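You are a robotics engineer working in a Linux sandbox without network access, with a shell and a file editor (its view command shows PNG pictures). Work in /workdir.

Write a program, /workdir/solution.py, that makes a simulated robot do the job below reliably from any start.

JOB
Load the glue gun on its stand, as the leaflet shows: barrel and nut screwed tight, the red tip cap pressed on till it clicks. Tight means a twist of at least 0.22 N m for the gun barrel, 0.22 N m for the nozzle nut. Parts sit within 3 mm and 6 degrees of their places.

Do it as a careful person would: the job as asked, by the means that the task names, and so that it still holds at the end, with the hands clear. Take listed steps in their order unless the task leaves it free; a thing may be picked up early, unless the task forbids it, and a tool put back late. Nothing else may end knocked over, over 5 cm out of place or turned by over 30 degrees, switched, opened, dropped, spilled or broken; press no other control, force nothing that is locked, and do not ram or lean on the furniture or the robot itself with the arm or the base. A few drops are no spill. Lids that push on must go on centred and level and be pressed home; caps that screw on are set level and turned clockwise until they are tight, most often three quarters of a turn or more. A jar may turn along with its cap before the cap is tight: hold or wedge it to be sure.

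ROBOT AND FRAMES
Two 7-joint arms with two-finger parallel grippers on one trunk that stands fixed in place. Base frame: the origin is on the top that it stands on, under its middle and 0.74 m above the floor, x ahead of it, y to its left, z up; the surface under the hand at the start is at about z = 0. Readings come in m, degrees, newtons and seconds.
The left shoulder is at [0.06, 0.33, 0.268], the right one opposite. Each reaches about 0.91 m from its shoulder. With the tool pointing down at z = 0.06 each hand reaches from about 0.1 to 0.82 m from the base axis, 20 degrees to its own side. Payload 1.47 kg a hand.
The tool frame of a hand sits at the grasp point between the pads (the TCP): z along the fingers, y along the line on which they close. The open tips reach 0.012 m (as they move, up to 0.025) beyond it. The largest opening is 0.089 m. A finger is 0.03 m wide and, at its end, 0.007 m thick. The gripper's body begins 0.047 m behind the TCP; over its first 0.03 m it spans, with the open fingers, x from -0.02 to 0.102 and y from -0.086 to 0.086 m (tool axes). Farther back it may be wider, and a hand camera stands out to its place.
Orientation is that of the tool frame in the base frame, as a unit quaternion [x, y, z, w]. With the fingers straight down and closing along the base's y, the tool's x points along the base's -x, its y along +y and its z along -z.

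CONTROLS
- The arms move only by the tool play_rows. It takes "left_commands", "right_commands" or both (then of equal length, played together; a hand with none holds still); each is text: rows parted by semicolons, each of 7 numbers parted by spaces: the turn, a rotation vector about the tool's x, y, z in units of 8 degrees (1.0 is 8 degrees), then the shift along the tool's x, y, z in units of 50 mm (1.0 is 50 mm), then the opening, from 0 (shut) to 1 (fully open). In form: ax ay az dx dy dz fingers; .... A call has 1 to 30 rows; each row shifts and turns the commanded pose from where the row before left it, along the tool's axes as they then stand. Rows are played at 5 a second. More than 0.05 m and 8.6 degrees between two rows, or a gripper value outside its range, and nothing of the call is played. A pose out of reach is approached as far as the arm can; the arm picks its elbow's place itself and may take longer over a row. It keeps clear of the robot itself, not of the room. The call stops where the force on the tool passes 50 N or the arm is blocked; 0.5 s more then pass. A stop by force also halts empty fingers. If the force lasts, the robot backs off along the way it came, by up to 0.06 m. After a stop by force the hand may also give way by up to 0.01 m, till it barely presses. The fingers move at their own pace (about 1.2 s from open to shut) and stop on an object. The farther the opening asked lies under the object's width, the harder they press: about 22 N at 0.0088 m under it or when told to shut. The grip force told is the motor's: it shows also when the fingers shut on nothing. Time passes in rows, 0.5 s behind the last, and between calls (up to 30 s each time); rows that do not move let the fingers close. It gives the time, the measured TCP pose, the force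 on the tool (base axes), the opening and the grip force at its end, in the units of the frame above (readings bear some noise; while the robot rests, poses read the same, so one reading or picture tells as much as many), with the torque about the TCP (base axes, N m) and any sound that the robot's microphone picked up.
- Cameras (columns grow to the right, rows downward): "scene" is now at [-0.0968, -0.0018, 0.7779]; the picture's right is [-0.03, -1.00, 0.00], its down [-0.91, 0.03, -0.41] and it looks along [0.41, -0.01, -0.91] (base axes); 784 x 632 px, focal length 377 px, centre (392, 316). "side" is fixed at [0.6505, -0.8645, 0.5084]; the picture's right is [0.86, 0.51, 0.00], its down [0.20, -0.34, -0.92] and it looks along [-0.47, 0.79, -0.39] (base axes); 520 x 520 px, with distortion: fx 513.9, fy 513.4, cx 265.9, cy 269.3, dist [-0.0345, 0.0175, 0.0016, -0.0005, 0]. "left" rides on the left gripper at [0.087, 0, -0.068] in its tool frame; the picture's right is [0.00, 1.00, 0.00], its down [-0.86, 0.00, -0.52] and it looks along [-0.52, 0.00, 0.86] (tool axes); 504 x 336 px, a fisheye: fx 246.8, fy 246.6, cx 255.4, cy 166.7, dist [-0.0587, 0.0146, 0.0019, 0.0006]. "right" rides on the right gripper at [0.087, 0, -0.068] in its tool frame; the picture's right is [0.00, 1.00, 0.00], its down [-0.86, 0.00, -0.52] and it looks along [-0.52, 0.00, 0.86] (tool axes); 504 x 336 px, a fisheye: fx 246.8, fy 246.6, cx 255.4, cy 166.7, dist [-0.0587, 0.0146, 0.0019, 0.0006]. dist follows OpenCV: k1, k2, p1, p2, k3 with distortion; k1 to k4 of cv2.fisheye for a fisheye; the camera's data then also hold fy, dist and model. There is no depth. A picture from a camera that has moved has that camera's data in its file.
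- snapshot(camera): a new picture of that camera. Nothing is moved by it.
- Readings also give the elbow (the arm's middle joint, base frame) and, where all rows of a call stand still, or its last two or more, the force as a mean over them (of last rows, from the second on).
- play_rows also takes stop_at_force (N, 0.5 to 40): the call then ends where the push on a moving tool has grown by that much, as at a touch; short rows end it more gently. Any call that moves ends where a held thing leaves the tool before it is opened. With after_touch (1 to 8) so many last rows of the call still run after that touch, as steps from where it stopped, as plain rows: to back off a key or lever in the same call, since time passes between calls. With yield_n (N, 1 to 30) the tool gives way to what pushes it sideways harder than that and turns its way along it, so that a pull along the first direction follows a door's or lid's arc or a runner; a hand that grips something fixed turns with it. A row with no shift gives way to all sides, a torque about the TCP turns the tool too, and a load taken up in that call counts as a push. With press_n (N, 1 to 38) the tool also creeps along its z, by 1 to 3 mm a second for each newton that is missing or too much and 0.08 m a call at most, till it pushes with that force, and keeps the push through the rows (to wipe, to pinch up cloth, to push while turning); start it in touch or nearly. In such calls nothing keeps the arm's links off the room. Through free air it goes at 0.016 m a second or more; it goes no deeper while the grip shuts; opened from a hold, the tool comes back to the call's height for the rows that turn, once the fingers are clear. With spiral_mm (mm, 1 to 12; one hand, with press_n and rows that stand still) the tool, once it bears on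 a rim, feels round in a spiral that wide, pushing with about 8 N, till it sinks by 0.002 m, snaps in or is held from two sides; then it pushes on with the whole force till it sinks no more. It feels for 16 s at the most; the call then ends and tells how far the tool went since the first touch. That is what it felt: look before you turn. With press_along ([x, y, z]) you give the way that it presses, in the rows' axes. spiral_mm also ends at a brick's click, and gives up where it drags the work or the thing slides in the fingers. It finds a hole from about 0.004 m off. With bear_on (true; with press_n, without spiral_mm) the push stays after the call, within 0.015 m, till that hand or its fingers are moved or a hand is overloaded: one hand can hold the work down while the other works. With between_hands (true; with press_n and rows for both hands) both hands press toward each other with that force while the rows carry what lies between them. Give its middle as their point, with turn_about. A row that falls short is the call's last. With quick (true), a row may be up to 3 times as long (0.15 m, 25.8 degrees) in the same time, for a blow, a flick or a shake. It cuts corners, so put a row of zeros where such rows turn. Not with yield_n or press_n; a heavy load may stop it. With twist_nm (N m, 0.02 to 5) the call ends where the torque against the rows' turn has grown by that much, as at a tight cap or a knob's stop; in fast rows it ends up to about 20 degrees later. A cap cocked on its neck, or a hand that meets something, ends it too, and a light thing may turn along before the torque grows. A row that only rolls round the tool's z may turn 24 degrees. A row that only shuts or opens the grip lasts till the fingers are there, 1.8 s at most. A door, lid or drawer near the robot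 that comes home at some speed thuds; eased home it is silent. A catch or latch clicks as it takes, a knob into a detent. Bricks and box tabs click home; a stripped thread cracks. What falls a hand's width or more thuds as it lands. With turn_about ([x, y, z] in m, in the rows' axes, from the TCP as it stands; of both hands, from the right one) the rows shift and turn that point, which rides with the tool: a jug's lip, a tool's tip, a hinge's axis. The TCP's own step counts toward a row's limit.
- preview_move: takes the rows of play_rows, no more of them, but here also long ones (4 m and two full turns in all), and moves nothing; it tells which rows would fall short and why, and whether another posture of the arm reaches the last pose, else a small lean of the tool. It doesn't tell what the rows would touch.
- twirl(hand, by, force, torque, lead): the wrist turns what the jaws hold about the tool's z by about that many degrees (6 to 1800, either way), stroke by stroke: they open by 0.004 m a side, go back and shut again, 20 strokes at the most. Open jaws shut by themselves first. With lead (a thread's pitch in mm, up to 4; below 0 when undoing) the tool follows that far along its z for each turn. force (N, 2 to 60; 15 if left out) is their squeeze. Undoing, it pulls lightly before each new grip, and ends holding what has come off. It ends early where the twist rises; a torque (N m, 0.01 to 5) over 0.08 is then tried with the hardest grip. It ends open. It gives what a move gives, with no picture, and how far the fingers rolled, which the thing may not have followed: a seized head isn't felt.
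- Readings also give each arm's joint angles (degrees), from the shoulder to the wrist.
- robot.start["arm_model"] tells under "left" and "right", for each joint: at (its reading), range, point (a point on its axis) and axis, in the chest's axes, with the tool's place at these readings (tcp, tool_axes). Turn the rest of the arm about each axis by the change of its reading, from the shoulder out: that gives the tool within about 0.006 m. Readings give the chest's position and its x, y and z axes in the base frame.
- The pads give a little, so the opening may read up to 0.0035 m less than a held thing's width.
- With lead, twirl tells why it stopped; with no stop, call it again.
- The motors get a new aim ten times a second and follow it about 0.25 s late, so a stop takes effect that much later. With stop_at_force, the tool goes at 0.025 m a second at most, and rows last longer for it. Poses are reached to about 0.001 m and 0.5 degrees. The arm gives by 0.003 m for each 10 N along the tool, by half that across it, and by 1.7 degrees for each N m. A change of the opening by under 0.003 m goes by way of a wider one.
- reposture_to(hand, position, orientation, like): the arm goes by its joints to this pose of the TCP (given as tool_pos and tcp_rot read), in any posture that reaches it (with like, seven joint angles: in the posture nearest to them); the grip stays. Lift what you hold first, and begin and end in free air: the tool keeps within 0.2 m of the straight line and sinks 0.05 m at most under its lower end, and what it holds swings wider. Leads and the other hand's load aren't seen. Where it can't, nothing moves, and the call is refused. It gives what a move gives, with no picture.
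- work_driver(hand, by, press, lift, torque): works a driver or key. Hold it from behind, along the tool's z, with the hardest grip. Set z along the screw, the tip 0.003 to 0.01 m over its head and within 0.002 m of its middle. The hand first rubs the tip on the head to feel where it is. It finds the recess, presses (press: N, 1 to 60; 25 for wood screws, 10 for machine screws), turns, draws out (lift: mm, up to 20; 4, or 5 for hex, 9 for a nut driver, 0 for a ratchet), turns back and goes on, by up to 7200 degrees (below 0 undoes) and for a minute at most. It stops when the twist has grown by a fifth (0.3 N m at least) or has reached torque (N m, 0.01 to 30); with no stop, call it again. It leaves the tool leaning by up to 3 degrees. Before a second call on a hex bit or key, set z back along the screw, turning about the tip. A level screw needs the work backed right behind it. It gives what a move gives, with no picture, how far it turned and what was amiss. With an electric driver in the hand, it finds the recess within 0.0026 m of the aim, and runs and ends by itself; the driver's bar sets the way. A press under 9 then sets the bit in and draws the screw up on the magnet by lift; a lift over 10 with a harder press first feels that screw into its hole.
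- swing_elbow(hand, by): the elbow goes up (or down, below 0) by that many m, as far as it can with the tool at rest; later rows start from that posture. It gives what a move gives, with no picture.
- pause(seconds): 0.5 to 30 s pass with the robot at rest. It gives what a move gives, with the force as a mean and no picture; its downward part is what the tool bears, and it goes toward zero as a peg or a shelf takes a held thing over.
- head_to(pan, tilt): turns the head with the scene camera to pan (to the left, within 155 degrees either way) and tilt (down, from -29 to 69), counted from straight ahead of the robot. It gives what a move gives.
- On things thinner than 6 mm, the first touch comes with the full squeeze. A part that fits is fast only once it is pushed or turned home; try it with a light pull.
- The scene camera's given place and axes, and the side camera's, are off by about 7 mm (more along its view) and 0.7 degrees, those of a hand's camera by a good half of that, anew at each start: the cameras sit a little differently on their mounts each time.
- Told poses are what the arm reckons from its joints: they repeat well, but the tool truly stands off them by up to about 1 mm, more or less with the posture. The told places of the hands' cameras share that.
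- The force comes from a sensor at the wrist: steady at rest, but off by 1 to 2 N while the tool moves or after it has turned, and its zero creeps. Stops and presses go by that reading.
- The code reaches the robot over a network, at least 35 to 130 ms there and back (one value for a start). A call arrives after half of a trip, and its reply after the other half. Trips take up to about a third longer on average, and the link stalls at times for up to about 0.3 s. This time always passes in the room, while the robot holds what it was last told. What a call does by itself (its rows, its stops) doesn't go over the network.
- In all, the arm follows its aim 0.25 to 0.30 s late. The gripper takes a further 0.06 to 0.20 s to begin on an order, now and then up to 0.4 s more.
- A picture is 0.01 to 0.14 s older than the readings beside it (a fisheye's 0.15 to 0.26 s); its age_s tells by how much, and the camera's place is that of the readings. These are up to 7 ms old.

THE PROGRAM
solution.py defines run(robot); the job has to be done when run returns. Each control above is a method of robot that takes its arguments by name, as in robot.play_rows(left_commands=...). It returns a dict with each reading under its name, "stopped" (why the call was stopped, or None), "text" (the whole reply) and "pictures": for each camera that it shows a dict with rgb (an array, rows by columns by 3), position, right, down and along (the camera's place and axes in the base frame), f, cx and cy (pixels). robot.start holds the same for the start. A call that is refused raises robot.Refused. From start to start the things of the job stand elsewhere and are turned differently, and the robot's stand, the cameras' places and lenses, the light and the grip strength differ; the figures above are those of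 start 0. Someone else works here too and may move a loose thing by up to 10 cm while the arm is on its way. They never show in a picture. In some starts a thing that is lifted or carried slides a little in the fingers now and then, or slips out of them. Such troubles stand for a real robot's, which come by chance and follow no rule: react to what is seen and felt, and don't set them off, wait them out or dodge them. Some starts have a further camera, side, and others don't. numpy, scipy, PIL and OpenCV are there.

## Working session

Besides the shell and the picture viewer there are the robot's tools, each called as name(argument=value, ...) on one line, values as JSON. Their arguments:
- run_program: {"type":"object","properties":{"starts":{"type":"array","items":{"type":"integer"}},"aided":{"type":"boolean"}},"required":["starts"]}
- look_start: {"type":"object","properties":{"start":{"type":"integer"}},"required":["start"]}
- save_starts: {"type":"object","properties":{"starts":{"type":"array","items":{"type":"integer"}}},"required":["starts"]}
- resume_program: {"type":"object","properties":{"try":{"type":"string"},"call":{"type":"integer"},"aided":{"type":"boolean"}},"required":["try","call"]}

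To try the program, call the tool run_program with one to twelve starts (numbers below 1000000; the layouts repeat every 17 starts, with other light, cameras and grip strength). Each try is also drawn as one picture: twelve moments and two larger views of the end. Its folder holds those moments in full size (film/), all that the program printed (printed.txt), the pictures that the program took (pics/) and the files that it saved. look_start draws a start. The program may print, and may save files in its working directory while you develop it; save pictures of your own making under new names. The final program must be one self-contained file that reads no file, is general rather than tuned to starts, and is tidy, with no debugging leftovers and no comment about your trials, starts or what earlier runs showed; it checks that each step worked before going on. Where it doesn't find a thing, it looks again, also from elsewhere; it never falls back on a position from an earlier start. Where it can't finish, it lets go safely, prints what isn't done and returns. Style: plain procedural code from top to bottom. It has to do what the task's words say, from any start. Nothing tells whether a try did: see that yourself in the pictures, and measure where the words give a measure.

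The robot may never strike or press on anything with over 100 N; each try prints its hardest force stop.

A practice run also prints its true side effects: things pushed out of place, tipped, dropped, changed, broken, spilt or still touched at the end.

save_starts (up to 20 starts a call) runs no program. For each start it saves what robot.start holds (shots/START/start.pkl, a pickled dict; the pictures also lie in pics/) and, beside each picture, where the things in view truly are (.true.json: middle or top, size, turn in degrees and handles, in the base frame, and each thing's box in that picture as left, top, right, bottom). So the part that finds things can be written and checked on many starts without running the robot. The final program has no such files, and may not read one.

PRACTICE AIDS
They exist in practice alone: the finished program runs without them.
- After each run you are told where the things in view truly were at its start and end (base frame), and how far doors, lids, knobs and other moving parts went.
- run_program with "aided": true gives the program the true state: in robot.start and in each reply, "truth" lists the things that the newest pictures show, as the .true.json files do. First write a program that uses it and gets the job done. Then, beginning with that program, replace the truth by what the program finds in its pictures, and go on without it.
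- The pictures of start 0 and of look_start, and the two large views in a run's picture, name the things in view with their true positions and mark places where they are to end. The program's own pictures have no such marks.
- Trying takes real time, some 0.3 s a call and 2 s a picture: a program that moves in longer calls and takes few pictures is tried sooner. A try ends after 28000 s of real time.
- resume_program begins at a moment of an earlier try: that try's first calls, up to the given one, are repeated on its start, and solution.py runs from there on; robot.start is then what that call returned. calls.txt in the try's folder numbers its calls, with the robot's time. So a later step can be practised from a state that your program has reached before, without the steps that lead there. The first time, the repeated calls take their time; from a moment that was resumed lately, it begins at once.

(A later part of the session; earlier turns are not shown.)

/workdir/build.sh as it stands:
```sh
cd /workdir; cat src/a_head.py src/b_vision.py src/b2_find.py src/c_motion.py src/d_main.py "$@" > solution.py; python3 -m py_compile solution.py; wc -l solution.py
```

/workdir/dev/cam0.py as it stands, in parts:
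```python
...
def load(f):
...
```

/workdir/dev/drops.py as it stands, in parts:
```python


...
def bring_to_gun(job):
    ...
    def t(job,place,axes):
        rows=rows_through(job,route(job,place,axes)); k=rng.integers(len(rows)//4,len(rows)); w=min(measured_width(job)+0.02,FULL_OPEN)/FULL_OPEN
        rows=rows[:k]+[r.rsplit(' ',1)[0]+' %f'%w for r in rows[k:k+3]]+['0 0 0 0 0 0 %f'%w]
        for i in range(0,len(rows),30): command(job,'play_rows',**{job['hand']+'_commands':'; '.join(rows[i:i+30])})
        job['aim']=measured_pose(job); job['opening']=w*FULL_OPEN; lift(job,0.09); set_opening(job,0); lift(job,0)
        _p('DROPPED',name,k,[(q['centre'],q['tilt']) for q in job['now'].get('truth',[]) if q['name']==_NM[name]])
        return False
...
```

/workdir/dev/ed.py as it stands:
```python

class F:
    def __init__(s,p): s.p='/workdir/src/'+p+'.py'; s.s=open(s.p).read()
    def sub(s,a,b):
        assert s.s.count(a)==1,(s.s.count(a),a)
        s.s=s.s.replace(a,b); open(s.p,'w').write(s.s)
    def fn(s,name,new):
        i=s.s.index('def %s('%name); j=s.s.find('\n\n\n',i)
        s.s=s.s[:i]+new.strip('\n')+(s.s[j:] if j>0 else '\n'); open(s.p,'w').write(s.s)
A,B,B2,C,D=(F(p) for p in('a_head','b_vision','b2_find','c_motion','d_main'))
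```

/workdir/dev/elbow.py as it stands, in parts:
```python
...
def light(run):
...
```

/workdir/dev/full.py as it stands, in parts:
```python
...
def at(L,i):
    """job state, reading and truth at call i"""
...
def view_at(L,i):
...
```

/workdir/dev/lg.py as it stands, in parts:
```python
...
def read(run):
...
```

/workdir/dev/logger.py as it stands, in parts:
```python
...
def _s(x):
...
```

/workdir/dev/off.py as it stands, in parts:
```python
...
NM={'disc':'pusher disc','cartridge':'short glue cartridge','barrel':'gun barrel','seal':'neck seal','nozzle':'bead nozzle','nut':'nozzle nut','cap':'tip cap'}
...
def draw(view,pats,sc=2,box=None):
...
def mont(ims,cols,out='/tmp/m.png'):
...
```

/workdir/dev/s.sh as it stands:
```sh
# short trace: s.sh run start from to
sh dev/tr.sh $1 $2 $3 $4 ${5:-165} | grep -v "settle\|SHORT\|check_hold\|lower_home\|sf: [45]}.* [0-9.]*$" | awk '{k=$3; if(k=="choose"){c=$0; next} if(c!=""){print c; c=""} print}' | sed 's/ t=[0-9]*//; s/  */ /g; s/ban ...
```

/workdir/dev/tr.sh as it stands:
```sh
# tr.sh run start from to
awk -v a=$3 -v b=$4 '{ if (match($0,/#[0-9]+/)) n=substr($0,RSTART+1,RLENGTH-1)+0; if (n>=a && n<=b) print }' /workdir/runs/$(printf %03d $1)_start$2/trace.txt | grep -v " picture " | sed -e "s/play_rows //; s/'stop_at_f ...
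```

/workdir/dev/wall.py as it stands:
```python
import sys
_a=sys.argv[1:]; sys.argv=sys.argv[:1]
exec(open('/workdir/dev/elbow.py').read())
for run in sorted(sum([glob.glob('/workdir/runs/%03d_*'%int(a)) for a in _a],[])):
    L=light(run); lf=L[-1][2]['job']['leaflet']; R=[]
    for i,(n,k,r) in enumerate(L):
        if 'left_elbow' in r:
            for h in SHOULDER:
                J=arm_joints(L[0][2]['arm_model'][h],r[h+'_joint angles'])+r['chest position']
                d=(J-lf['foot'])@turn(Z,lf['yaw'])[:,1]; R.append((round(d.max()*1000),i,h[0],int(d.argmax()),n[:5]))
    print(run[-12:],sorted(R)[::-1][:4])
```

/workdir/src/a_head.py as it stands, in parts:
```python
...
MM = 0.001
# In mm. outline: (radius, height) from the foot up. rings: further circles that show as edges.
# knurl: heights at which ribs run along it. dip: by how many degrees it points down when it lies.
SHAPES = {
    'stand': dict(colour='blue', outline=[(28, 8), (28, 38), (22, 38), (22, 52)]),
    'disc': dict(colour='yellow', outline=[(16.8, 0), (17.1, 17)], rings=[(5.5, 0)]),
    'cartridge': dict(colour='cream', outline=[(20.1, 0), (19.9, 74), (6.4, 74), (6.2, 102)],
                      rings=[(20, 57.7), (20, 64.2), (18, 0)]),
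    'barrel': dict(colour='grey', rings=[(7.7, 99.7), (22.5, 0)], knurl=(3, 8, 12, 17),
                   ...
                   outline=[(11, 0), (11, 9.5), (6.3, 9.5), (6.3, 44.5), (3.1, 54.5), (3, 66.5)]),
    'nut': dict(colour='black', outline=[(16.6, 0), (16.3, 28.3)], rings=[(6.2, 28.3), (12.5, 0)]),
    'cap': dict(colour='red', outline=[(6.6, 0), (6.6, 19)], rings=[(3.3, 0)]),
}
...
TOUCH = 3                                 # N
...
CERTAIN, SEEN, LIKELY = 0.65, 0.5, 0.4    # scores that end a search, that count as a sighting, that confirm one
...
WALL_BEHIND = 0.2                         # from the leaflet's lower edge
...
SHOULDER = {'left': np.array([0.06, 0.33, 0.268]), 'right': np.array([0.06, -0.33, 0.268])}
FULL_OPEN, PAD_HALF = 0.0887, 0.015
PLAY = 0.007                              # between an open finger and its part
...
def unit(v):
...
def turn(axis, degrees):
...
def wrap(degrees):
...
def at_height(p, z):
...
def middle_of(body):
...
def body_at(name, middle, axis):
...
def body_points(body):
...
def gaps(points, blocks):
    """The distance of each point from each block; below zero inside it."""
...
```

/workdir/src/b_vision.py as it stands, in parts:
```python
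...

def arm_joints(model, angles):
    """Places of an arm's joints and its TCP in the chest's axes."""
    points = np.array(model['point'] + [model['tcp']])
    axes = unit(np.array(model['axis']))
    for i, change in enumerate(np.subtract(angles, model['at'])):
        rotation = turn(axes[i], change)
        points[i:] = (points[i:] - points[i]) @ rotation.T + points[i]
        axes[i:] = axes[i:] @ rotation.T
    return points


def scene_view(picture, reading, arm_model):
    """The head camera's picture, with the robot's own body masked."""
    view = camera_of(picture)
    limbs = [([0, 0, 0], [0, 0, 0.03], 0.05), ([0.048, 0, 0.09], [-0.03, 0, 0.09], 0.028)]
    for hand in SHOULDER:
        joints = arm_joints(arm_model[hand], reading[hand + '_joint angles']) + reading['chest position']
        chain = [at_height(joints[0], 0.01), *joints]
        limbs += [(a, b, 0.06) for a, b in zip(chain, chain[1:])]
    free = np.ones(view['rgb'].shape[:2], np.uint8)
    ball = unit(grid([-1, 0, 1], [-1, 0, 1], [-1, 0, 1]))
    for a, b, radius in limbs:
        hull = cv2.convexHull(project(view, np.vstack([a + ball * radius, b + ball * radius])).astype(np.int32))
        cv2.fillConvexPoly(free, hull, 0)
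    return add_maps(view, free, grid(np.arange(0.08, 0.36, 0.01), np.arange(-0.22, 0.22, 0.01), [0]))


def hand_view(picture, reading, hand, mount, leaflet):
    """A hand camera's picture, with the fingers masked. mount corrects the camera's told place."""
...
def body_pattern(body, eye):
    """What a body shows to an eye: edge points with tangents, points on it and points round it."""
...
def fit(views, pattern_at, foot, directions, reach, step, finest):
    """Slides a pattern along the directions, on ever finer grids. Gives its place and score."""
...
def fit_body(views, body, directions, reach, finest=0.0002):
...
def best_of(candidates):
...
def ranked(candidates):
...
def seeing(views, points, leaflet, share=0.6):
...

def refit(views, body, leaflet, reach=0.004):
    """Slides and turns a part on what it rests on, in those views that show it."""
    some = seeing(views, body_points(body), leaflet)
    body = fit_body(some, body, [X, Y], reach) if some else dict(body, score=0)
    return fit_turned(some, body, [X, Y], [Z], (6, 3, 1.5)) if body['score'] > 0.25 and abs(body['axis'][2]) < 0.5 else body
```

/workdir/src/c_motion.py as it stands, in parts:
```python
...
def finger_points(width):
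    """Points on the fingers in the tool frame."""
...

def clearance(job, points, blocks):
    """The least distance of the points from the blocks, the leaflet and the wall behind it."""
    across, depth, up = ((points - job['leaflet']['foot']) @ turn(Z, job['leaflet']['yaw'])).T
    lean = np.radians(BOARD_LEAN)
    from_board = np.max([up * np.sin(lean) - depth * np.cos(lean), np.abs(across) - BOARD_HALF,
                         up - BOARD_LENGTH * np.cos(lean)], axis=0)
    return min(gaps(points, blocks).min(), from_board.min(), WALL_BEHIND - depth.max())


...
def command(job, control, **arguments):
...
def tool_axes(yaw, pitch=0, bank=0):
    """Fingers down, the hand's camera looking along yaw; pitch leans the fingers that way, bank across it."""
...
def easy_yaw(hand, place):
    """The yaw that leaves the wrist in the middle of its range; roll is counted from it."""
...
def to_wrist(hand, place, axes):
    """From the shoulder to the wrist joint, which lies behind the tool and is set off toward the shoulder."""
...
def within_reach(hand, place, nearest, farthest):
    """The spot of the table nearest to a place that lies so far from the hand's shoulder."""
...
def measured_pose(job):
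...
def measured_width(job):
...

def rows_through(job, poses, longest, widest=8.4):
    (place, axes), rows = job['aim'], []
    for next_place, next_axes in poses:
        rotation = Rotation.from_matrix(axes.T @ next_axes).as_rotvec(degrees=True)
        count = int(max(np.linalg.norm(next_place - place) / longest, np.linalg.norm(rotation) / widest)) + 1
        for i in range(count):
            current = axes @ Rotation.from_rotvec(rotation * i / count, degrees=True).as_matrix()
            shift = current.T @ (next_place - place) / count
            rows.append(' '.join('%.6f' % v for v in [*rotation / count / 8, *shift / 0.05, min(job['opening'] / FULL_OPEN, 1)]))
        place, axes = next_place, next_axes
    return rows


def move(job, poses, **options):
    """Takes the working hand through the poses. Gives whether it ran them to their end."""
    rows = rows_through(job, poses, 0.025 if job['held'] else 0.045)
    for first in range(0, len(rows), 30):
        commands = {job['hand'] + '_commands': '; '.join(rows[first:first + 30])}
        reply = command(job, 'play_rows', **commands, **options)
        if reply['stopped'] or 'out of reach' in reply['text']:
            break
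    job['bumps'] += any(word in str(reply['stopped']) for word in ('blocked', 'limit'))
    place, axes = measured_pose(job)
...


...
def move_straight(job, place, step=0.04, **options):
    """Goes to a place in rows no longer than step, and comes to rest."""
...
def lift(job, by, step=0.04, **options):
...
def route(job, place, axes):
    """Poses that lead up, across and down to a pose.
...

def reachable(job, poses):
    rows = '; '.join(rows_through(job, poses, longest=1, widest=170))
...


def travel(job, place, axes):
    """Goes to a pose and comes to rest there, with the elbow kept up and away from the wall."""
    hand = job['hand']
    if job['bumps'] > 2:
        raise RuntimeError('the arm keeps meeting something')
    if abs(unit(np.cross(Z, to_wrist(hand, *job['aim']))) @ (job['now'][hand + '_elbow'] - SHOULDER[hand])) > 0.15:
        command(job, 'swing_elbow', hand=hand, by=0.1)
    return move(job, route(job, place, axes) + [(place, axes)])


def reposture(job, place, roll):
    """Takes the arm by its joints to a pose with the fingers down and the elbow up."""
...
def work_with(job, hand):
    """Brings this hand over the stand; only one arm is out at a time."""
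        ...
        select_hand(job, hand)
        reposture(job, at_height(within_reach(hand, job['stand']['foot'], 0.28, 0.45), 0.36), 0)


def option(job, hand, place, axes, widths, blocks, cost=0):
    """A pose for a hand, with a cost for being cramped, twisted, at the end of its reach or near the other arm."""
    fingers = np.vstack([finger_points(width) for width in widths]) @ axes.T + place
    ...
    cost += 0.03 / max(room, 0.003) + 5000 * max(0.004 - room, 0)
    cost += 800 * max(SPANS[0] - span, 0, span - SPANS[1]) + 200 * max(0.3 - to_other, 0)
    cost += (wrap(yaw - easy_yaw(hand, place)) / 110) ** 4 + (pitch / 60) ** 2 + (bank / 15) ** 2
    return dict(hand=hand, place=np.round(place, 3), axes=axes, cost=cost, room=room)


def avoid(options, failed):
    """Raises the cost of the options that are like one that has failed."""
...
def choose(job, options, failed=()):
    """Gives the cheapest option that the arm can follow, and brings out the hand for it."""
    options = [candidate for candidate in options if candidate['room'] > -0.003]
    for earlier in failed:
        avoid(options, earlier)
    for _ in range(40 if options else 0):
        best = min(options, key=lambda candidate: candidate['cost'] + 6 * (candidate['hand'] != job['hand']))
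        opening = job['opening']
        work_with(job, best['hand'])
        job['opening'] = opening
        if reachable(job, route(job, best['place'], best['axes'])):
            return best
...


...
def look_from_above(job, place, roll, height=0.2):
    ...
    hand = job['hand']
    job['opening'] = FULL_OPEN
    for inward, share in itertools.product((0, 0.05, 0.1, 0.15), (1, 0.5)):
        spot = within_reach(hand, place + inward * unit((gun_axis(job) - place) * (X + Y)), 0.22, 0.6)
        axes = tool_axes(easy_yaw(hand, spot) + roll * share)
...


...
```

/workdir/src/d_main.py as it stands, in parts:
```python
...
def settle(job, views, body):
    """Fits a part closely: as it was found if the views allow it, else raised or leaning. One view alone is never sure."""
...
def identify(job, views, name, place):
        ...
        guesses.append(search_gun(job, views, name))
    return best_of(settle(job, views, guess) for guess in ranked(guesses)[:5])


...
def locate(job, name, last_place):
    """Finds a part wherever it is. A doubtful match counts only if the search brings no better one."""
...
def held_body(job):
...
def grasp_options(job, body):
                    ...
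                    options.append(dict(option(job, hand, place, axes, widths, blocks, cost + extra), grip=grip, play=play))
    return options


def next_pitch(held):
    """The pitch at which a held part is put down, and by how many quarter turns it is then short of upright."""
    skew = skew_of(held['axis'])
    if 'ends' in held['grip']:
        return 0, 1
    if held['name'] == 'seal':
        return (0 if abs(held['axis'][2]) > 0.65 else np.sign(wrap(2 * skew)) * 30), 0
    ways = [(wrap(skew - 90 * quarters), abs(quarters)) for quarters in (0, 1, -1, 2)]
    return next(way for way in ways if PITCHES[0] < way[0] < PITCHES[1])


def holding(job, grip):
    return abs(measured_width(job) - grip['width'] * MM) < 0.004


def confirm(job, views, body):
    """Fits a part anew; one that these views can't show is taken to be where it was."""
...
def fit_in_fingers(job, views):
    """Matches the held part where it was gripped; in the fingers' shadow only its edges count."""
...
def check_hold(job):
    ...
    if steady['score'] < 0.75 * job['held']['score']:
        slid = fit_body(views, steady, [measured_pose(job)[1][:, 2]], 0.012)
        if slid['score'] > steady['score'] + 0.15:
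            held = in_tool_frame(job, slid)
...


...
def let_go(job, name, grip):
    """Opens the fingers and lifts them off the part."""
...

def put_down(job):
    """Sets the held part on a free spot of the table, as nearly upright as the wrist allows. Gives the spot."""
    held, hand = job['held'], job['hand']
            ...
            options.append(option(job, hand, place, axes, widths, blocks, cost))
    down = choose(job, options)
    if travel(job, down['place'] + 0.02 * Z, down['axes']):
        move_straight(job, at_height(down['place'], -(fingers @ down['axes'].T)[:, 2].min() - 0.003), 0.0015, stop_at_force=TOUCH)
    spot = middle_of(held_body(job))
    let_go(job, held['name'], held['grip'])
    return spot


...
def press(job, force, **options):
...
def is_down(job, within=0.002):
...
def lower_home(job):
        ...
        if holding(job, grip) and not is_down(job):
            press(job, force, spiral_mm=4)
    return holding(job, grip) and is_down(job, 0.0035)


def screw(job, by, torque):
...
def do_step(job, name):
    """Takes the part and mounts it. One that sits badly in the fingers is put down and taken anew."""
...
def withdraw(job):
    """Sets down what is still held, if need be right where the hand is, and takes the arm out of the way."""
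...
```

```bash
cd /workdir && export OMP_NUM_THREADS=1 && cat > /tmp/e.py <<'E'
exec(open('/workdir/dev/ed.py').read())
B.fn('arm_joints','''
def arm_joints(model, angles):
    """Places of an arm's joints and its TCP, and the axes of these joints and of the tool, in the chest's axes."""
    points = np.array(model['point'] + [model['tcp']])
    axes = unit(np.array(model['axis'] + model['tool_axes']))
    for i, change in enumerate(np.subtract(angles, model['at'])):
        rotation = turn(axes[i], change)
        points[i:] = (points[i:] - points[i]) @ rotation.T + points[i]
        axes[i:] = axes[i:] @ rotation.T
    return points, axes
''')
B.sub("reading[hand + '_joint angles']) + reading","reading[hand + '_joint angles'])[0] + reading")
C.sub("""    return min(gaps(points, blocks).min(), from_board.min(), WALL_BEHIND - depth.max())
""","""    return min(gaps(points, blocks).min(), from_board.min(), from_wall(job, points))
""")
C.sub("def clearance(",'''def from_wall(job, points):
    """The wall is behind the leaflet; the stand is screwed down square to it."""
    yaw = job['leaflet']['yaw'] + wrap(4 * (job['stand']['yaw'] - job['leaflet']['yaw'])) / 4
    return WALL_BEHIND - np.max((points - job['leaflet']['foot']) @ turn(Z, yaw)[:, 1])


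def clearance(''')
C.fn('rows_through','''
def steps_through(job, poses, longest, widest):
    """The way from the present aim through the poses, as pairs of a turn and a shift in the tool's axes."""
    (place, axes), steps = job['aim'], []
    for next_place, next_axes in poses:
        rotation = Rotation.from_matrix(axes.T @ next_axes).as_rotvec(degrees=True)
        count = int(max(np.linalg.norm(next_place - place) / longest, np.linalg.norm(rotation) / widest)) + 1
        for i in range(count):
            current = axes @ Rotation.from_rotvec(rotation * i / count, degrees=True).as_matrix()
            steps.append((rotation / count, (next_place - place) @ current / count))
        place, axes = next_place, next_axes
    return steps


def as_rows(job, steps):
    rows = [[*rotation / 8, *shift / 0.05, min(job['opening'] / FULL_OPEN, 1)] for rotation, shift in steps]
    return {job['hand'] + '_commands': '; '.join(' '.join('%.6f' % v for v in row) for row in rows)}
''')
C.sub("""    rows = rows_through(job, poses, 0.025 if job['held'] else 0.045)
    for first in range(0, len(rows), 30):
        commands = {job['hand'] + '_commands': '; '.join(rows[first:first + 30])}
        reply = command(job, 'play_rows', **commands, **options)
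""","""    steps = steps_through(job, poses, 0.025 if job['held'] else 0.045, 8.4)
    for first in range(0, len(steps), 30):
        reply = command(job, 'play_rows', **as_rows(job, steps[first:first + 30]), **options)
""")
C.fn('reachable','''
def clears_wall(job, poses):
    """Whether the elbow keeps off the wall on the way; the arm follows each step with the least turn of its joints."""
    hand, rooms = job['hand'], []
    model, angles = job['robot'].start['arm_model'][hand], job['now'][hand + '_joint angles']
    for rotation, shift in steps_through(job, poses, 0.006, 2):
        points, axes = arm_joints(model, angles)
        elbow = points[2:4, None] + np.outer([-1, 1], axes[3]) * ELBOW_HALF + job['now']['chest position']
        rooms.append(from_wall(job, elbow))
        jacobian = np.hstack([axes[:7], np.cross(axes[:7], points[7] - points[:7])]).T
        angles = angles + np.linalg.pinv(jacobian) @ np.r_[rotation @ axes[7:], np.degrees(shift @ axes[7:])]
    return min(rooms) > min(ELBOW_RADIUS + 0.02, rooms[0] - 0.005)


def reachable(job, poses):
    rows = as_rows(job, steps_through(job, poses, 1, 170))
    return clears_wall(job, poses) and 'would fall short' not in job['robot'].preview_move(**rows)['text']


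def raise_elbow(job):
    """Brings the elbow back up if it has drifted to one side."""
    hand = job['hand']
    if abs(unit(np.cross(Z, to_wrist(hand, *job['aim']))) @ (job['now'][hand + '_elbow'] - SHOULDER[hand])) > 0.09:
        command(job, 'swing_elbow', hand=hand, by=0.1)
''')
C.fn('travel','''
def travel(job, place, axes):
    """Goes to a pose and comes to rest there. Gives whether it got there."""
    if job['bumps'] > 2:
        raise RuntimeError('the arm keeps meeting something')
    poses = route(job, place, axes) + [(place, axes)]
    return clears_wall(job, poses) and move(job, poses)
''')
C.sub("""        work_with(job, best['hand'])
        job['opening'] = opening
""","""        work_with(job, best['hand'])
        job['opening'] = opening
""")
C.sub("""    for earlier in failed:
        avoid(options, earlier)
""","""    for earlier in failed:
        avoid(options, earlier)
    raise_elbow(job)
""")
C.sub("""    job['opening'] = FULL_OPEN
    for inward, share""","""    job['opening'] = FULL_OPEN
    raise_elbow(job)
    for inward, share""")
C.sub("""200 * max(0.3 - to_other, 0)
""","""200 * max(0.3 - to_other, 0)
    cost += 8 * (from_wall(job, SHOULDER[hand]) < 0.35)
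""")
C.sub("at the end of its reach or near the other arm.","at the end of its reach, near the other arm or the wall.")
A.sub("FULL_OPEN, PAD_HALF","ELBOW_HALF, ELBOW_RADIUS = 0.065, 0.055   # the elbow's housing, as a capsule along its axis\nFULL_OPEN, PAD_HALF")
E
python3 /tmp/e.py; sed -i "s/r\[h+'_joint angles'\])+r/r[h+'_joint angles'])[0]+r/" dev/wall.py; cat > /tmp/a.py <<'E'
exec(open('/workdir/dev/elbow.py').read())
R,M=pickle.load(open('/workdir/dev/poses.pkl','rb')); out=[]
for run,i,h,p,a,j,e,lf,st in R:
    if lf and st:
        P,A=arm_joints(M[h],j); job=dict(leaflet=lf,stand=st)
        out.append((round(1000*(from_wall(job,P[2:4,None]+np.outer([-1,1],A[3])*.065)-.055)),run[-11:],i,h[0],round(A[3]@turn(Z,lf['yaw'])[:,1],1)))
seen=set()
for o in sorted(out)[:150]:
    if (o[1],o[2]//20) not in seen: print(o,end=' '); seen.add((o[1],o[2]//20))
E
timeout 300 python3 /tmp/a.py | sed 's/np.float64//g' | cut -c1-1800
```

```text
(-20, '012_start31', 213, 'l', (0.6)) (-19, '012_start31', 51, 'l', (0.6)) (-19, '012_start31', 71, 'l', (0.6)) (-19, '012_start31', 112, 'l', (0.6)) (-19, '012_start31', 168, 'l', (0.6)) (-19, '012_start31', 184, 'l', (0.6)) (-18, '012_start31', 95, 'l', (0.6)) (-18, '012_start31', 122, 'l', (0.6)) (-13, '24_start126', 75, 'l', (0.9)) (-11, '012_start25', 255, 'r', (-0.9)) (-10, '012_start31', 154, 'l', (0.7)) (-10, '012_start31', 242, 'l', (0.4)) (14, '012_start18', 76, 'l', (0.9)) (21, '022_start41', 45, 'l', (0.9)) (26, '012_start18', 81, 'l', (0.9)) (30, '24_start123', 42, 'l', (0.9)) (44, '020_start18', 101, 'l', (0.9)) (44, '022_start41', 109, 'l', (0.9)) (44, '24_start126', 43, 'l', (0.9)) (46, '012_start17', 81, 'l', (1.0)) (50, '24_start123', 139, 'l', (0.9)) (52, '022_start35', 69, 'l', (0.9)) (60, '24_start126', 286, 'l', (0.9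)) (61, '/020_start4', 225, 'l', (0.8)) (72, '020_start19', 413, 'l', (0.9)) (73, '020_start31', 325, 'l', (0.9)) (77, '020_start18', 197, 'l', (0.8)) (77, '020_start19', 462, 'l', (1.0)) (78, '020_start18', 359, 'l', (0.8)) (79, '022_start35', 136, 'l', (0.9)) (79, '24_start123', 162, 'l', (1.0)) (82, '020_start31', 319, 'l', (0.8)) (82, '022_start41', 134, 'l', (0.9)) (83, '24_start126', 311, 'l', (0.9)) (84, '013_start14', 50, 'l', (1.0)) (86, '24_start123', 114, 'l', (1.0)) (86, '24_start126', 382, 'l', (0.9)) (89, '24_start133', 68, 'l', (1.0)) (91, '020_start31', 51, 'l', (1.0)) (91, '24_start126', 275, 'l', (0.9)) (93, '020_start18', 264, 'l', (1.0)) (93, '020_start18', 426, 'l', (1.0)) (93, '020_start31', 375, 'l', (1.0)) (94, '021_start11', 316, 'l', (1.0)) (97, '23_start116', 53, 'l', (1.0)) (98, '022_start41', 206, 'l', (0.9)) (101, '24_start126', 379, 'l', (0.9)) (102, '24_start123', 145, 'l', (1.0)) 
```

```bash
cd /workdir && export OMP_NUM_THREADS=1 && cat > /tmp/e.py <<'E'
exec(open('/workdir/dev/ed.py').read())
C.fn('park','''
def entry_place(job):
    """Where the hand comes out and goes back: high over the stand."""
    return at_height(within_reach(job['hand'], job['stand']['foot'], 0.28, 0.45), 0.36)


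def park(job):
    """Folds the working arm above its own shoulder, out of the way and out of the head's view."""
    hand = job['hand']
    if hand:
        if 'stand' in job:
            way_back = route(job, entry_place(job), tool_axes(easy_yaw(hand, entry_place(job))))
            raise_elbow(job)
            if clears_wall(job, way_back):
                move(job, way_back)
        if job['aim'][0][2] < 0.34:
            lift(job, 0.35 - job['aim'][0][2])
        reposture(job, at_height(SHOULDER[hand], 0.55) + 0.18 * X, -90 if hand == 'left' else 90)
        job['hand'] = None
''')
C.sub("reposture(job, at_height(within_reach(hand, job['stand']['foot'], 0.28, 0.45), 0.36), 0)","reposture(job, entry_place(job), 0)")
D.sub("""    down = choose(job, options)
    if travel(job, down['place'] + 0.02 * Z, down['axes']):
        move_straight(job, at_height(down['place'], -(fingers @ down['axes'].T)[:, 2].min() - 0.003), 0.0015, stop_at_force=TOUCH)
    spot = middle_of(held_body(job))
    let_go(job, held['name'], held['grip'])
    return spot
""","""    return options


def put_down(job):
    \"\"\"Sets the held part on the table. Gives where it went, also if it slips out on the way.\"\"\"
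    held, options = job['held'], put_down_options(job)
    for _ in range(4):
        down = choose(job, options)
        arrived = travel(job, down['place'] + 0.02 * Z, down['axes'])
        if arrived:
            tips = (finger_points(measured_width(job)) @ down['axes'].T)[:, 2].min()
            move_straight(job, at_height(down['place'], -tips - 0.003), 0.0015, stop_at_force=TOUCH)
        if arrived or measured_width(job) < 0.003:
            spot = middle_of(held_body(job))
            let_go(job, held['name'], held['grip'])
            return spot
        avoid(options, down)
    raise RuntimeError("the %s can't be put down" % held['name'])
""")
D.sub('''def put_down(job):
    """Sets the held part on a free spot of the table, as nearly upright as the wrist allows. Gives the spot."""''','''def put_down_options(job):
    """Ways to set the held part on a free spot of the table, as nearly upright as the wrist allows."""''')
E
python3 /tmp/e.py; cat > dev/mkholds.py <<'E'
exec(open('/workdir/dev/full.py').read())
out=[]
for run in sorted(glob.glob('/workdir/runs/02[2-9]_*')):
  L=[];f=open(run+'/log.pkl','rb')
  while True:
    try: L.append(pickle.load(f))
    except Exception: break
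  for i,(n,k,r) in enumerate(L):
    if n=='snapshot' and k['camera']!='scene' and r['job']['held']:
        job,T=at(L,i); job['now']={a:b for a,b in job['now'].items() if a not in('pictures','job')}
        out.append((run.split('start')[1],i,r['pictures'][k['camera']],job,T[NM[job['held']['name']]]))
pickle.dump(out,open('/workdir/dev/holds.pkl','wb')); print(len(out))
E
timeout 400 python3 dev/mkholds.py; cat > dev/holds.py <<'E'
exec(open('/workdir/dev/full.py').read())
H=pickle.load(open('/workdir/dev/holds.pkl','rb'))
def hv(x):
    s,i,p,job,t=x; h=job['hand']; return hand_view(dict(p,rgb=cv2.imdecode(p['rgb'],1)),job['now'],h,job['mount'][h],job['leaflet'])
E
cat > /tmp/a.py <<'E'
exec(open('/workdir/dev/holds.py').read())
ims=[]
for a,x in zip(H,H[1:]):
    s,i,p,job,t=x; b=held_body(job); e=(np.array(t['centre'])-middle_of(b))@measured_pose(job)[1]
    if 'score' in job['held'] and (np.linalg.norm(e)>0.0028 or 3<t['tilt']<177):
        print(s,i,b['name'],_s(e),t['tilt'],end=' | ')
        if np.linalg.norm(e)>.004:
          for y in (a,x): v=hv(y); ims.append(draw(v,[body_pattern(held_body(y[3]),v['eye'])],3,(middle_of(held_body(y[3])),90)))
mont(ims,2)
E
timeout 300 python3 /tmp/a.py
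```

```text
434
46 173 seal [-0.1 -0.5 0.6] 12 | 104 143 seal [-0.6 1.9 3.3] 0 | 111 146 seal [-1.8 -0.0 3.1] 0 | 111 229 nut [0.6 -0.4 -4.6] 0 | 126 220 disc [-1.0 0.3 3.6] 0 | 126 258 barrel [-1.1 2.4 14.0] 4 | 
```

View /tmp/m.png

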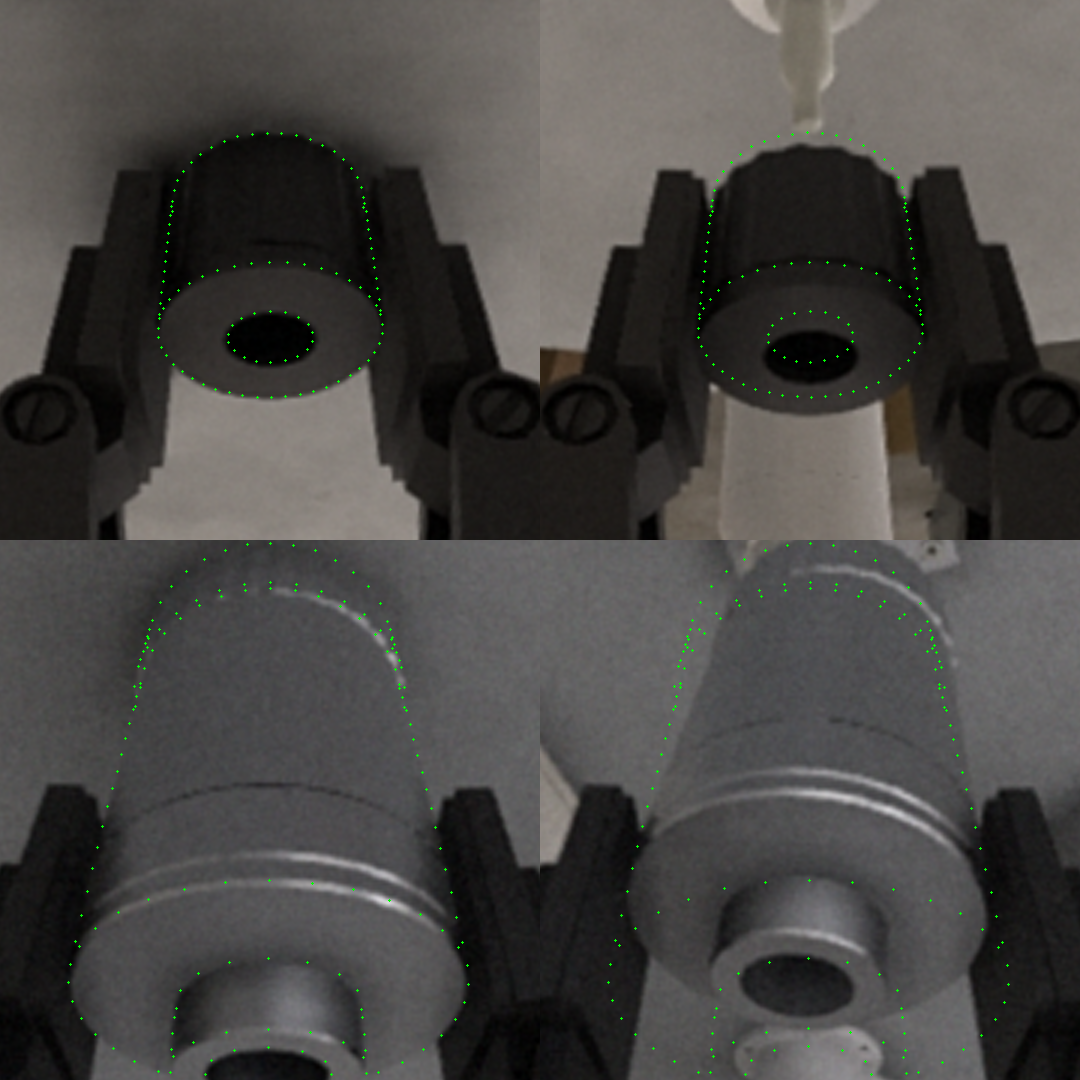

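```bash
cd /workdir && export OMP_NUM_THREADS=1 && cat > /tmp/a.py <<'E'
exec(open('/workdir/dev/holds.py').read())
from collections import defaultdict
R=defaultdict(list); rng=np.random.default_rng(0); S=defaultdict(list)
def check(job,views):
    axes=measured_pose(job)[1].T
    steady=fit_in_fingers(job,views)
    slid=fit_body(views,fit_body(views,steady,axes[::2],0.018,0.001),axes,0.003)
    return steady,slid
for x in H:
    s,i,p,job,t=x
    if 'score' not in job['held']: continue
    V=[hv(x)]; a=measured_pose(job)[1]; st,sl=check(job,V); n=st['name']
    e0,e1=((middle_of(b)-t['centre'])@a*1000 for b in (st,sl)); R[n].append([*e0,*e1,sl['score']-st['score'],st['score']])
    if sl['score']-st['score']>0.25 or np.linalg.norm(e0)>3: print(s,i,n,'%.2f->%.2f (%.2f)'%(st['score'],sl['score'],job['held']['score']),e0.round(1),e1.round(1))
    d=rng.uniform(-1,1,3)*[.008,0,.012]; j=dict(job,held=dict(job['held'],foot=job['held']['foot']+d)); st,sl=check(j,V)
    S[n].append([np.linalg.norm(middle_of(sl)-t['centre'])*1000,sl['score']-st['score'] if np.linalg.norm(d)>.003 else 1])
for n,r in R.items():
    r=np.array(r); print(n,'steady',np.median(r[:,:3],0).round(1),'slid',np.median(r[:,3:6],0).round(1),r[:,3:6].std(0).round(1),'gain',np.percentile(r[:,6],[50,90]).round(2),'| fake err',np.percentile(np.array(S[n])[:,0],[50,100]).round(1),'gain',np.percentile(np.array(S[n])[:,1],[0,10,50]).round(2))
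E
timeout 500 python3 /tmp/a.py
```

```text
104 143 seal 0.82->0.96 (1.03) [ 0.3 -2.3 -3.3] [-3.7 -2.   3.1]
106 175 nozzle 0.63->0.83 (0.51) [ 2.3 -0.5 -2.5] [-0.7 -0.5  2.1]
111 146 seal 0.76->0.89 (0.61) [ 2.   0.3 -3.1] [-4.1  0.1  4.4]
111 229 nut 0.27->1.53 (1.47) [-0.8  0.8  4.6] [-0.9  0.5  1.2]
124 146 seal 0.60->0.86 (0.78) [-0.7 -1.1  0.6] [-4.7 -0.5  4.2]
126 220 disc 0.64->1.40 (1.31) [ 2.  -0.5 -3.6] [ 1.5 -0.4 -0.4]
126 258 barrel 0.27->0.57 (0.75) [  2.6  -1.2 -14. ] [-2.8  0.6  3.3]
disc steady [ 0.1 -0.3  0.5] slid [-0.1 -0.1  0.5] [0.9 0.5 0.7] gain [0.01 0.1 ] | fake err [1.2 3.2] gain [0.29 0.54 1.14]
cartridge steady [-0.4 -0.1 -0. ] slid [ 1.4 -0.1 -2.8] [0.8 0.5 1.3] gain [0.08 0.13] | fake err [2.6 7.3] gain [0.22 0.3  0.47]
barrel steady [-0.9 -0.1  0.2] slid [-1.   0.   0.4] [0.5 0.5 0.6] gain [0.01 0.03] | fake err [ 1.5 12.3] gain [0.01 0.33 0.62]
seal steady [-0.2 -0.2 -0. ] slid [-4.1 -0.5  4.2] [5.5 0.6 5.9] gain [0.1 0.2] | fake err [ 5.9 27. ] gain [0.01 0.15 0.56]
nozzle steady [-0.5 -0.2  0.8] slid [-1.6 -0.1  2.2] [1.9 0.6 1.2] gain [0.07 0.16] | fake err [ 3.1 28.8] gain [0.03 0.15 0.36]
nut steady [-0.7 -0.2  0.4] slid [-0.8 -0.1  0.4] [0.6 0.6 0.5] gain [0.01 0.07] | fake err [1.  2.8] gain [0.55 1.07 1.34]
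cap steady [-0.5 -0.2  0.6] slid [-1.6 -0.1  1.7] [3.  0.5 3.3] gain [0.04 0.07] | fake err [ 3.1 33.8] gain [0.08 0.26 0.79]
```

```bash
cd /workdir && export OMP_NUM_THREADS=1 && cat > /tmp/e.py <<'E'
exec(open('/workdir/dev/ed.py').read())
D.sub("""        slid = fit_body(views, steady, [measured_pose(job)[1][:, 2]], 0.012)
""","""        slid = fit_body(views, steady, measured_pose(job)[1].T[1:], 0.02)
""")
A.sub("""# knurl: heights at which ribs run along it. dip: by how many degrees it points down when it lies.""",
"""# knurl: heights at which ribs run along it. bore: radius of a hole right through. socket: radius of the
# hole that tells its foot from its top. dip: by how many degrees it points down when it lies.""")
A.sub("(17.1, 17)], rings=[(5.5, 0)])","(17.1, 17)], socket=5.3)")
A.sub("rings=[(6.2, 28.3), (12.5, 0)])","rings=[(6.2, 28.3), (12.5, 0)], socket=12.5)")
A.sub("(6.6, 19)], rings=[(3.3, 0)])","(6.6, 19)], socket=3.3)")
B.sub("def refit(",'''def socket_score(views, body):
    """How plainly the socket shows in a part's foot; a middling score if no view faces the foot."""
    first = unit(np.cross(body['axis'], X if abs(body['axis'][2]) > 0.5 else Z))
    spokes = np.array([turn(body['axis'], angle) @ first for angle in range(0, 360, 15)])
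    rim = spokes * SHAPES[body['name']]['socket'] * MM
    facing = [view for view in views if unit(body['foot'] - view['eye']) @ body['axis'] > 0.2]

    def pattern_at(foot, eye):
        return dict(points=foot + rim, tangents=np.cross(spokes, body['axis']), colour='any')

    return fit(facing, pattern_at, body['foot'], [X, Y], MM, MM / 2, MM)[1] if facing else SEEN


def right_way_round(views, body):
    """Turns a match end over end if the socket is in its other end."""
    if 'socket' not in SHAPES[body['name']]:
        return body
    turned = dict(body, **body_at(body['name'], middle_of(body), -body['axis']))
    return max(body, turned, key=lambda either: socket_score(views, either))


def refit(''')
D.sub("""    return best_of(settle(job, views, guess) for guess in ranked(guesses)[:5])
""","""    best = best_of(settle(job, views, guess) for guess in ranked(guesses)[:5])
    return right_way_round(seeing(views, body_points(best), job['leaflet']), best) if best['score'] else best
""")
D.sub("""            press(job, force, spiral_mm=4)
""","""            press(job, force, spiral_mm=4)
        if np.linalg.norm((job['aim'][0] - entry)[:2]) > 0.0025 and not is_down(job):
            move_straight(job, at_height(entry, job['aim'][0][2] + 0.002))
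""")
E
python3 /tmp/e.py; cat > /tmp/a.py <<'E'
exec(open('/workdir/dev/full.py').read())
# every inspect result of a part with a socket
for run in sorted(glob.glob('/workdir/runs/02[0-4]_*')):
    want=[(int(l.split()[0][1:]),l.split()[3]) for l in open(run+'/trace.txt') if ' inspect ' in l and l.split()[3] in('disc','nut','cap') and 'score' in l and 'False ->' not in l]
    if not want: continue
    L=read(run); out=[]; last=None
    for i,name in want:
        if i+1>=len(L) or name not in L[i+1][2]['job']['loose']: continue
        b=L[i+1][2]['job']['loose'][name]; t=at(L,i)[1][NM[name]]
        if t['centre']==last: continue
        last=t['centre']
        V=[view_at(L,j) for j in [j for j in range(i-12,i+1) if L[j][0]=='snapshot' and L[j][1]['camera']!='scene'][-(3 if int(run.split('/')[-1][:3])>21 else 2):]]
        o=dict(b,**body_at(name,middle_of(b),-b['axis'])); up,dn=(b,o) if b['axis'][2]>-.1 else (o,b)
        out.append('%s t%d up%.2f dn%.2f'%(name,t['tilt'],socket_score(V,up),socket_score(V,dn)))
    print(run[-8:],' | '.join(out),flush=True)
E
timeout 550 python3 /tmp/a.py
```

```text
_start18 disc t0 up0.50 dn0.11 | disc t0 up0.50 dn0.08
_start19 disc t0 up0.50 dn0.07 | nut t90 up0.50 dn0.82 | nut t0 up0.50 dn0.06
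_start31 disc t0 up0.50 dn0.06 | disc t0 up0.50 dn0.00
0_start4 disc t19 up0.50 dn0.07
_start10 disc t0 up0.50 dn0.03
_start11 disc t0 up0.50 dn0.03 | disc t0 up0.50 dn0.07
1_start5 disc t0 up0.50 dn0.03
1_start9 disc t90 up0.83 dn0.35
_start41 disc t0 up0.50 dn0.03
_start46 cap t0 up0.50 dn0.23
_start50 nut t0 up0.50 dn0.02 | nut t0 up0.50 dn0.05
start107 cap t0 up0.50 dn0.12
start108 nut t0 up0.50 dn0.04
start113 nut t0 up0.50 dn0.08
start116 disc t0 up0.50 dn0.02
start117 nut t0 up0.50 dn0.05
start122 disc t0 up0.50 dn0.10
start124 cap t0 up0.50 dn0.24
start126 disc t0 up0.50 dn0.04 | disc t180 up0.50 dn1.80 | disc t180 up0.50 dn1.78 | disc t180 up0.50 dn1.76 | disc t0 up0.50 dn0.05
start130 nut t0 up0.50 dn0.02
start133 disc t0 up0.50 dn0.01
start135 nut t0 up0.50 dn0.04
```

```bash
cd /workdir && export OMP_NUM_THREADS=1 && cat > /tmp/t.py <<'E'
def trial(job):
    job['bumps']=0
    try:
        locate(job,'disc',np.array([.316,-.027,0])); do_step(job,'disc'); print('disc on')
    except RuntimeError as e: print(e)
    withdraw(job)
E
python3 dev/mkresume.py 24 126 96 /tmp/t.py; grep -n "^ *9[5-7]" runs/024_start126/calls.txt | cut -c1-80
```

```text
1532 solution.py
95:95 211.8 s play_rows
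96:96 211.9 s snapshot
97:97 225.3 s preview_move
```

resume_program(try="024_start126", call=96, aided=true)

```text
start 126: the program ran to its end; ended at 492 s after 137 calls; force stops 0; side effects: pressed on wallx+ with the arm or base; picture: runs/025_start126/film.png
truly, at the start (base frame, m): pusher disc middle [0.135, 0.22, 0.009], turned 15.0 degrees; short glue cartridge middle [0.324, -0.245, 0.051], turned 155.0 degrees; neck seal middle [0.46, -0.18, 0.027], turned -45.0 degrees; bead nozzle middle [0.399, -0.134, 0.034], turned 66.0 degrees; gun barrel middle [0.186, 0.044, 0.05], turned 137.0 degrees; nozzle nut middle [0.386, -0.213, 0.015], turned -131.0 degrees; tip cap middle [0.212, -0.029, 0.01], turned 45.0 degrees; leaflet middle [0.521, 0.071, 0.133], turned -41.0 degrees
truly, at the end (base frame, m): pusher disc middle [0.281, -0.114, 0.061], turned 130.0 degrees; short glue cartridge middle [0.324, -0.245, 0.051], turned 155.0 degrees; neck seal middle [0.46, -0.18, 0.027], turned -45.0 degrees; bead nozzle middle [0.399, -0.134, 0.034], turned 66.0 degrees; gun barrel middle [0.186, 0.044, 0.05], turned 137.0 degrees; nozzle nut middle [0.386, -0.213, 0.015], turned -131.0 degrees; tip cap middle [0.212, -0.029, 0.01], turned 45.0 degrees
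disc on
```

```bash
cd /workdir && export OMP_NUM_THREADS=1 && sh dev/s.sh 25 126 0 200 130 | grep "choose\|inspect" ; grep -c swing runs/025_start126/trace.txt; cat > dev/wall.py <<'E'
import sys
_a=sys.argv[1:]; sys.argv=sys.argv[:1]
exec(open('/workdir/dev/elbow.py').read())
for run in sorted(sum([glob.glob('/workdir/runs/%03d_*'%int(a)) for a in _a],[])):
    L=light(run); job=L[-1][2]['job']; R=[]; M=pickle.load(open('/workdir/dev/moves.pkl','rb'))[1]; press=set()
    for i,(n,k,r) in enumerate(L):
        if 'left_elbow' in r:
            press|={l.split(':')[1] for l in r['text'].split('\n') if 'hardest' in l}
            for h in SHOULDER:
                P,A=arm_joints(M[h],r[h+'_joint angles']); R.append((round(1000*(from_wall(job,P[2:4,None]+np.outer([-1,1],A[3])*.065)-.055)),i,h[0]))
    print(run[-8:],min(R),press or '',end=' | ')
E
python3 dev/wall.py 25; python3 - <<'E'
s=open('/workdir/dev/drops.py').read()
s=s.replace("rows=rows_through(job,route(job,place,axes));","rows=list(as_rows(job,steps_through(job,route(job,place,axes),0.025,8.4)).values())[0].split('; ');")
open('/workdir/dev/drops.py','w').write(s)
E
sh build.sh dev/logger.py
```

```text
#9 inspect disc [316 -27 0] -> {disc [316 -27 17] axis:[-0 -0 -1000] score:1.181}
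#17 choose -> <right [316 -29 30] roll 0 pitch 25 cost 38 room 8 w34 p16.8>
#38 inspect disc [360 -66 8] False -> {disc [360 -66 17] axis:[-0 -0 -1000] score:1.2}
#38 inspect disc [316 -27 8] -> {disc [360 -66 17] axis:[-0 -0 -1000] score:1.2} cpu 18
#43 choose -> <right [362 -67 30] roll 129 pitch 25 cost 42 room 10 w34 p7>
#50 choose -> <right [509 -314 24] roll -151 pitch -65 cost 19 room 4 >
#65 inspect disc [491 -324 25] -> {disc [473 -342 17] axis:[-0 -0 -1000] score:1.204}
#70 choose -> <right [471 -342 30] roll -28 pitch 25 cost 35 room 36 w34 p16.8>
#77 choose -> <right [510 -313 24] roll -151 pitch -65 cost 21 room 4 >
#90 inspect disc [490 -324 25] -> {disc [498 -319 17] axis:[-857 -515 -0] score:1.026}
#95 choose -> <right [475 -333 26] roll 31 pitch -60 cost 12 room 14 w34 p16.8>
#102 choose -> <right [439 -329 29] roll -29 pitch 30 cost 4 room 25 >
#115 inspect disc [431 -325 10] -> {disc [431 -324 0] score:1.222}
#121 choose -> <right [431 -325 26] roll -21 pitch 0 cost 0 room 39 w34 p7>
#128 choose -> <right [281 -115 78] roll 0 pitch 0 cost 1 room 24 >
1
start126 (129, 0, 'l') {' 234 N'} | 1518 solution.py
```

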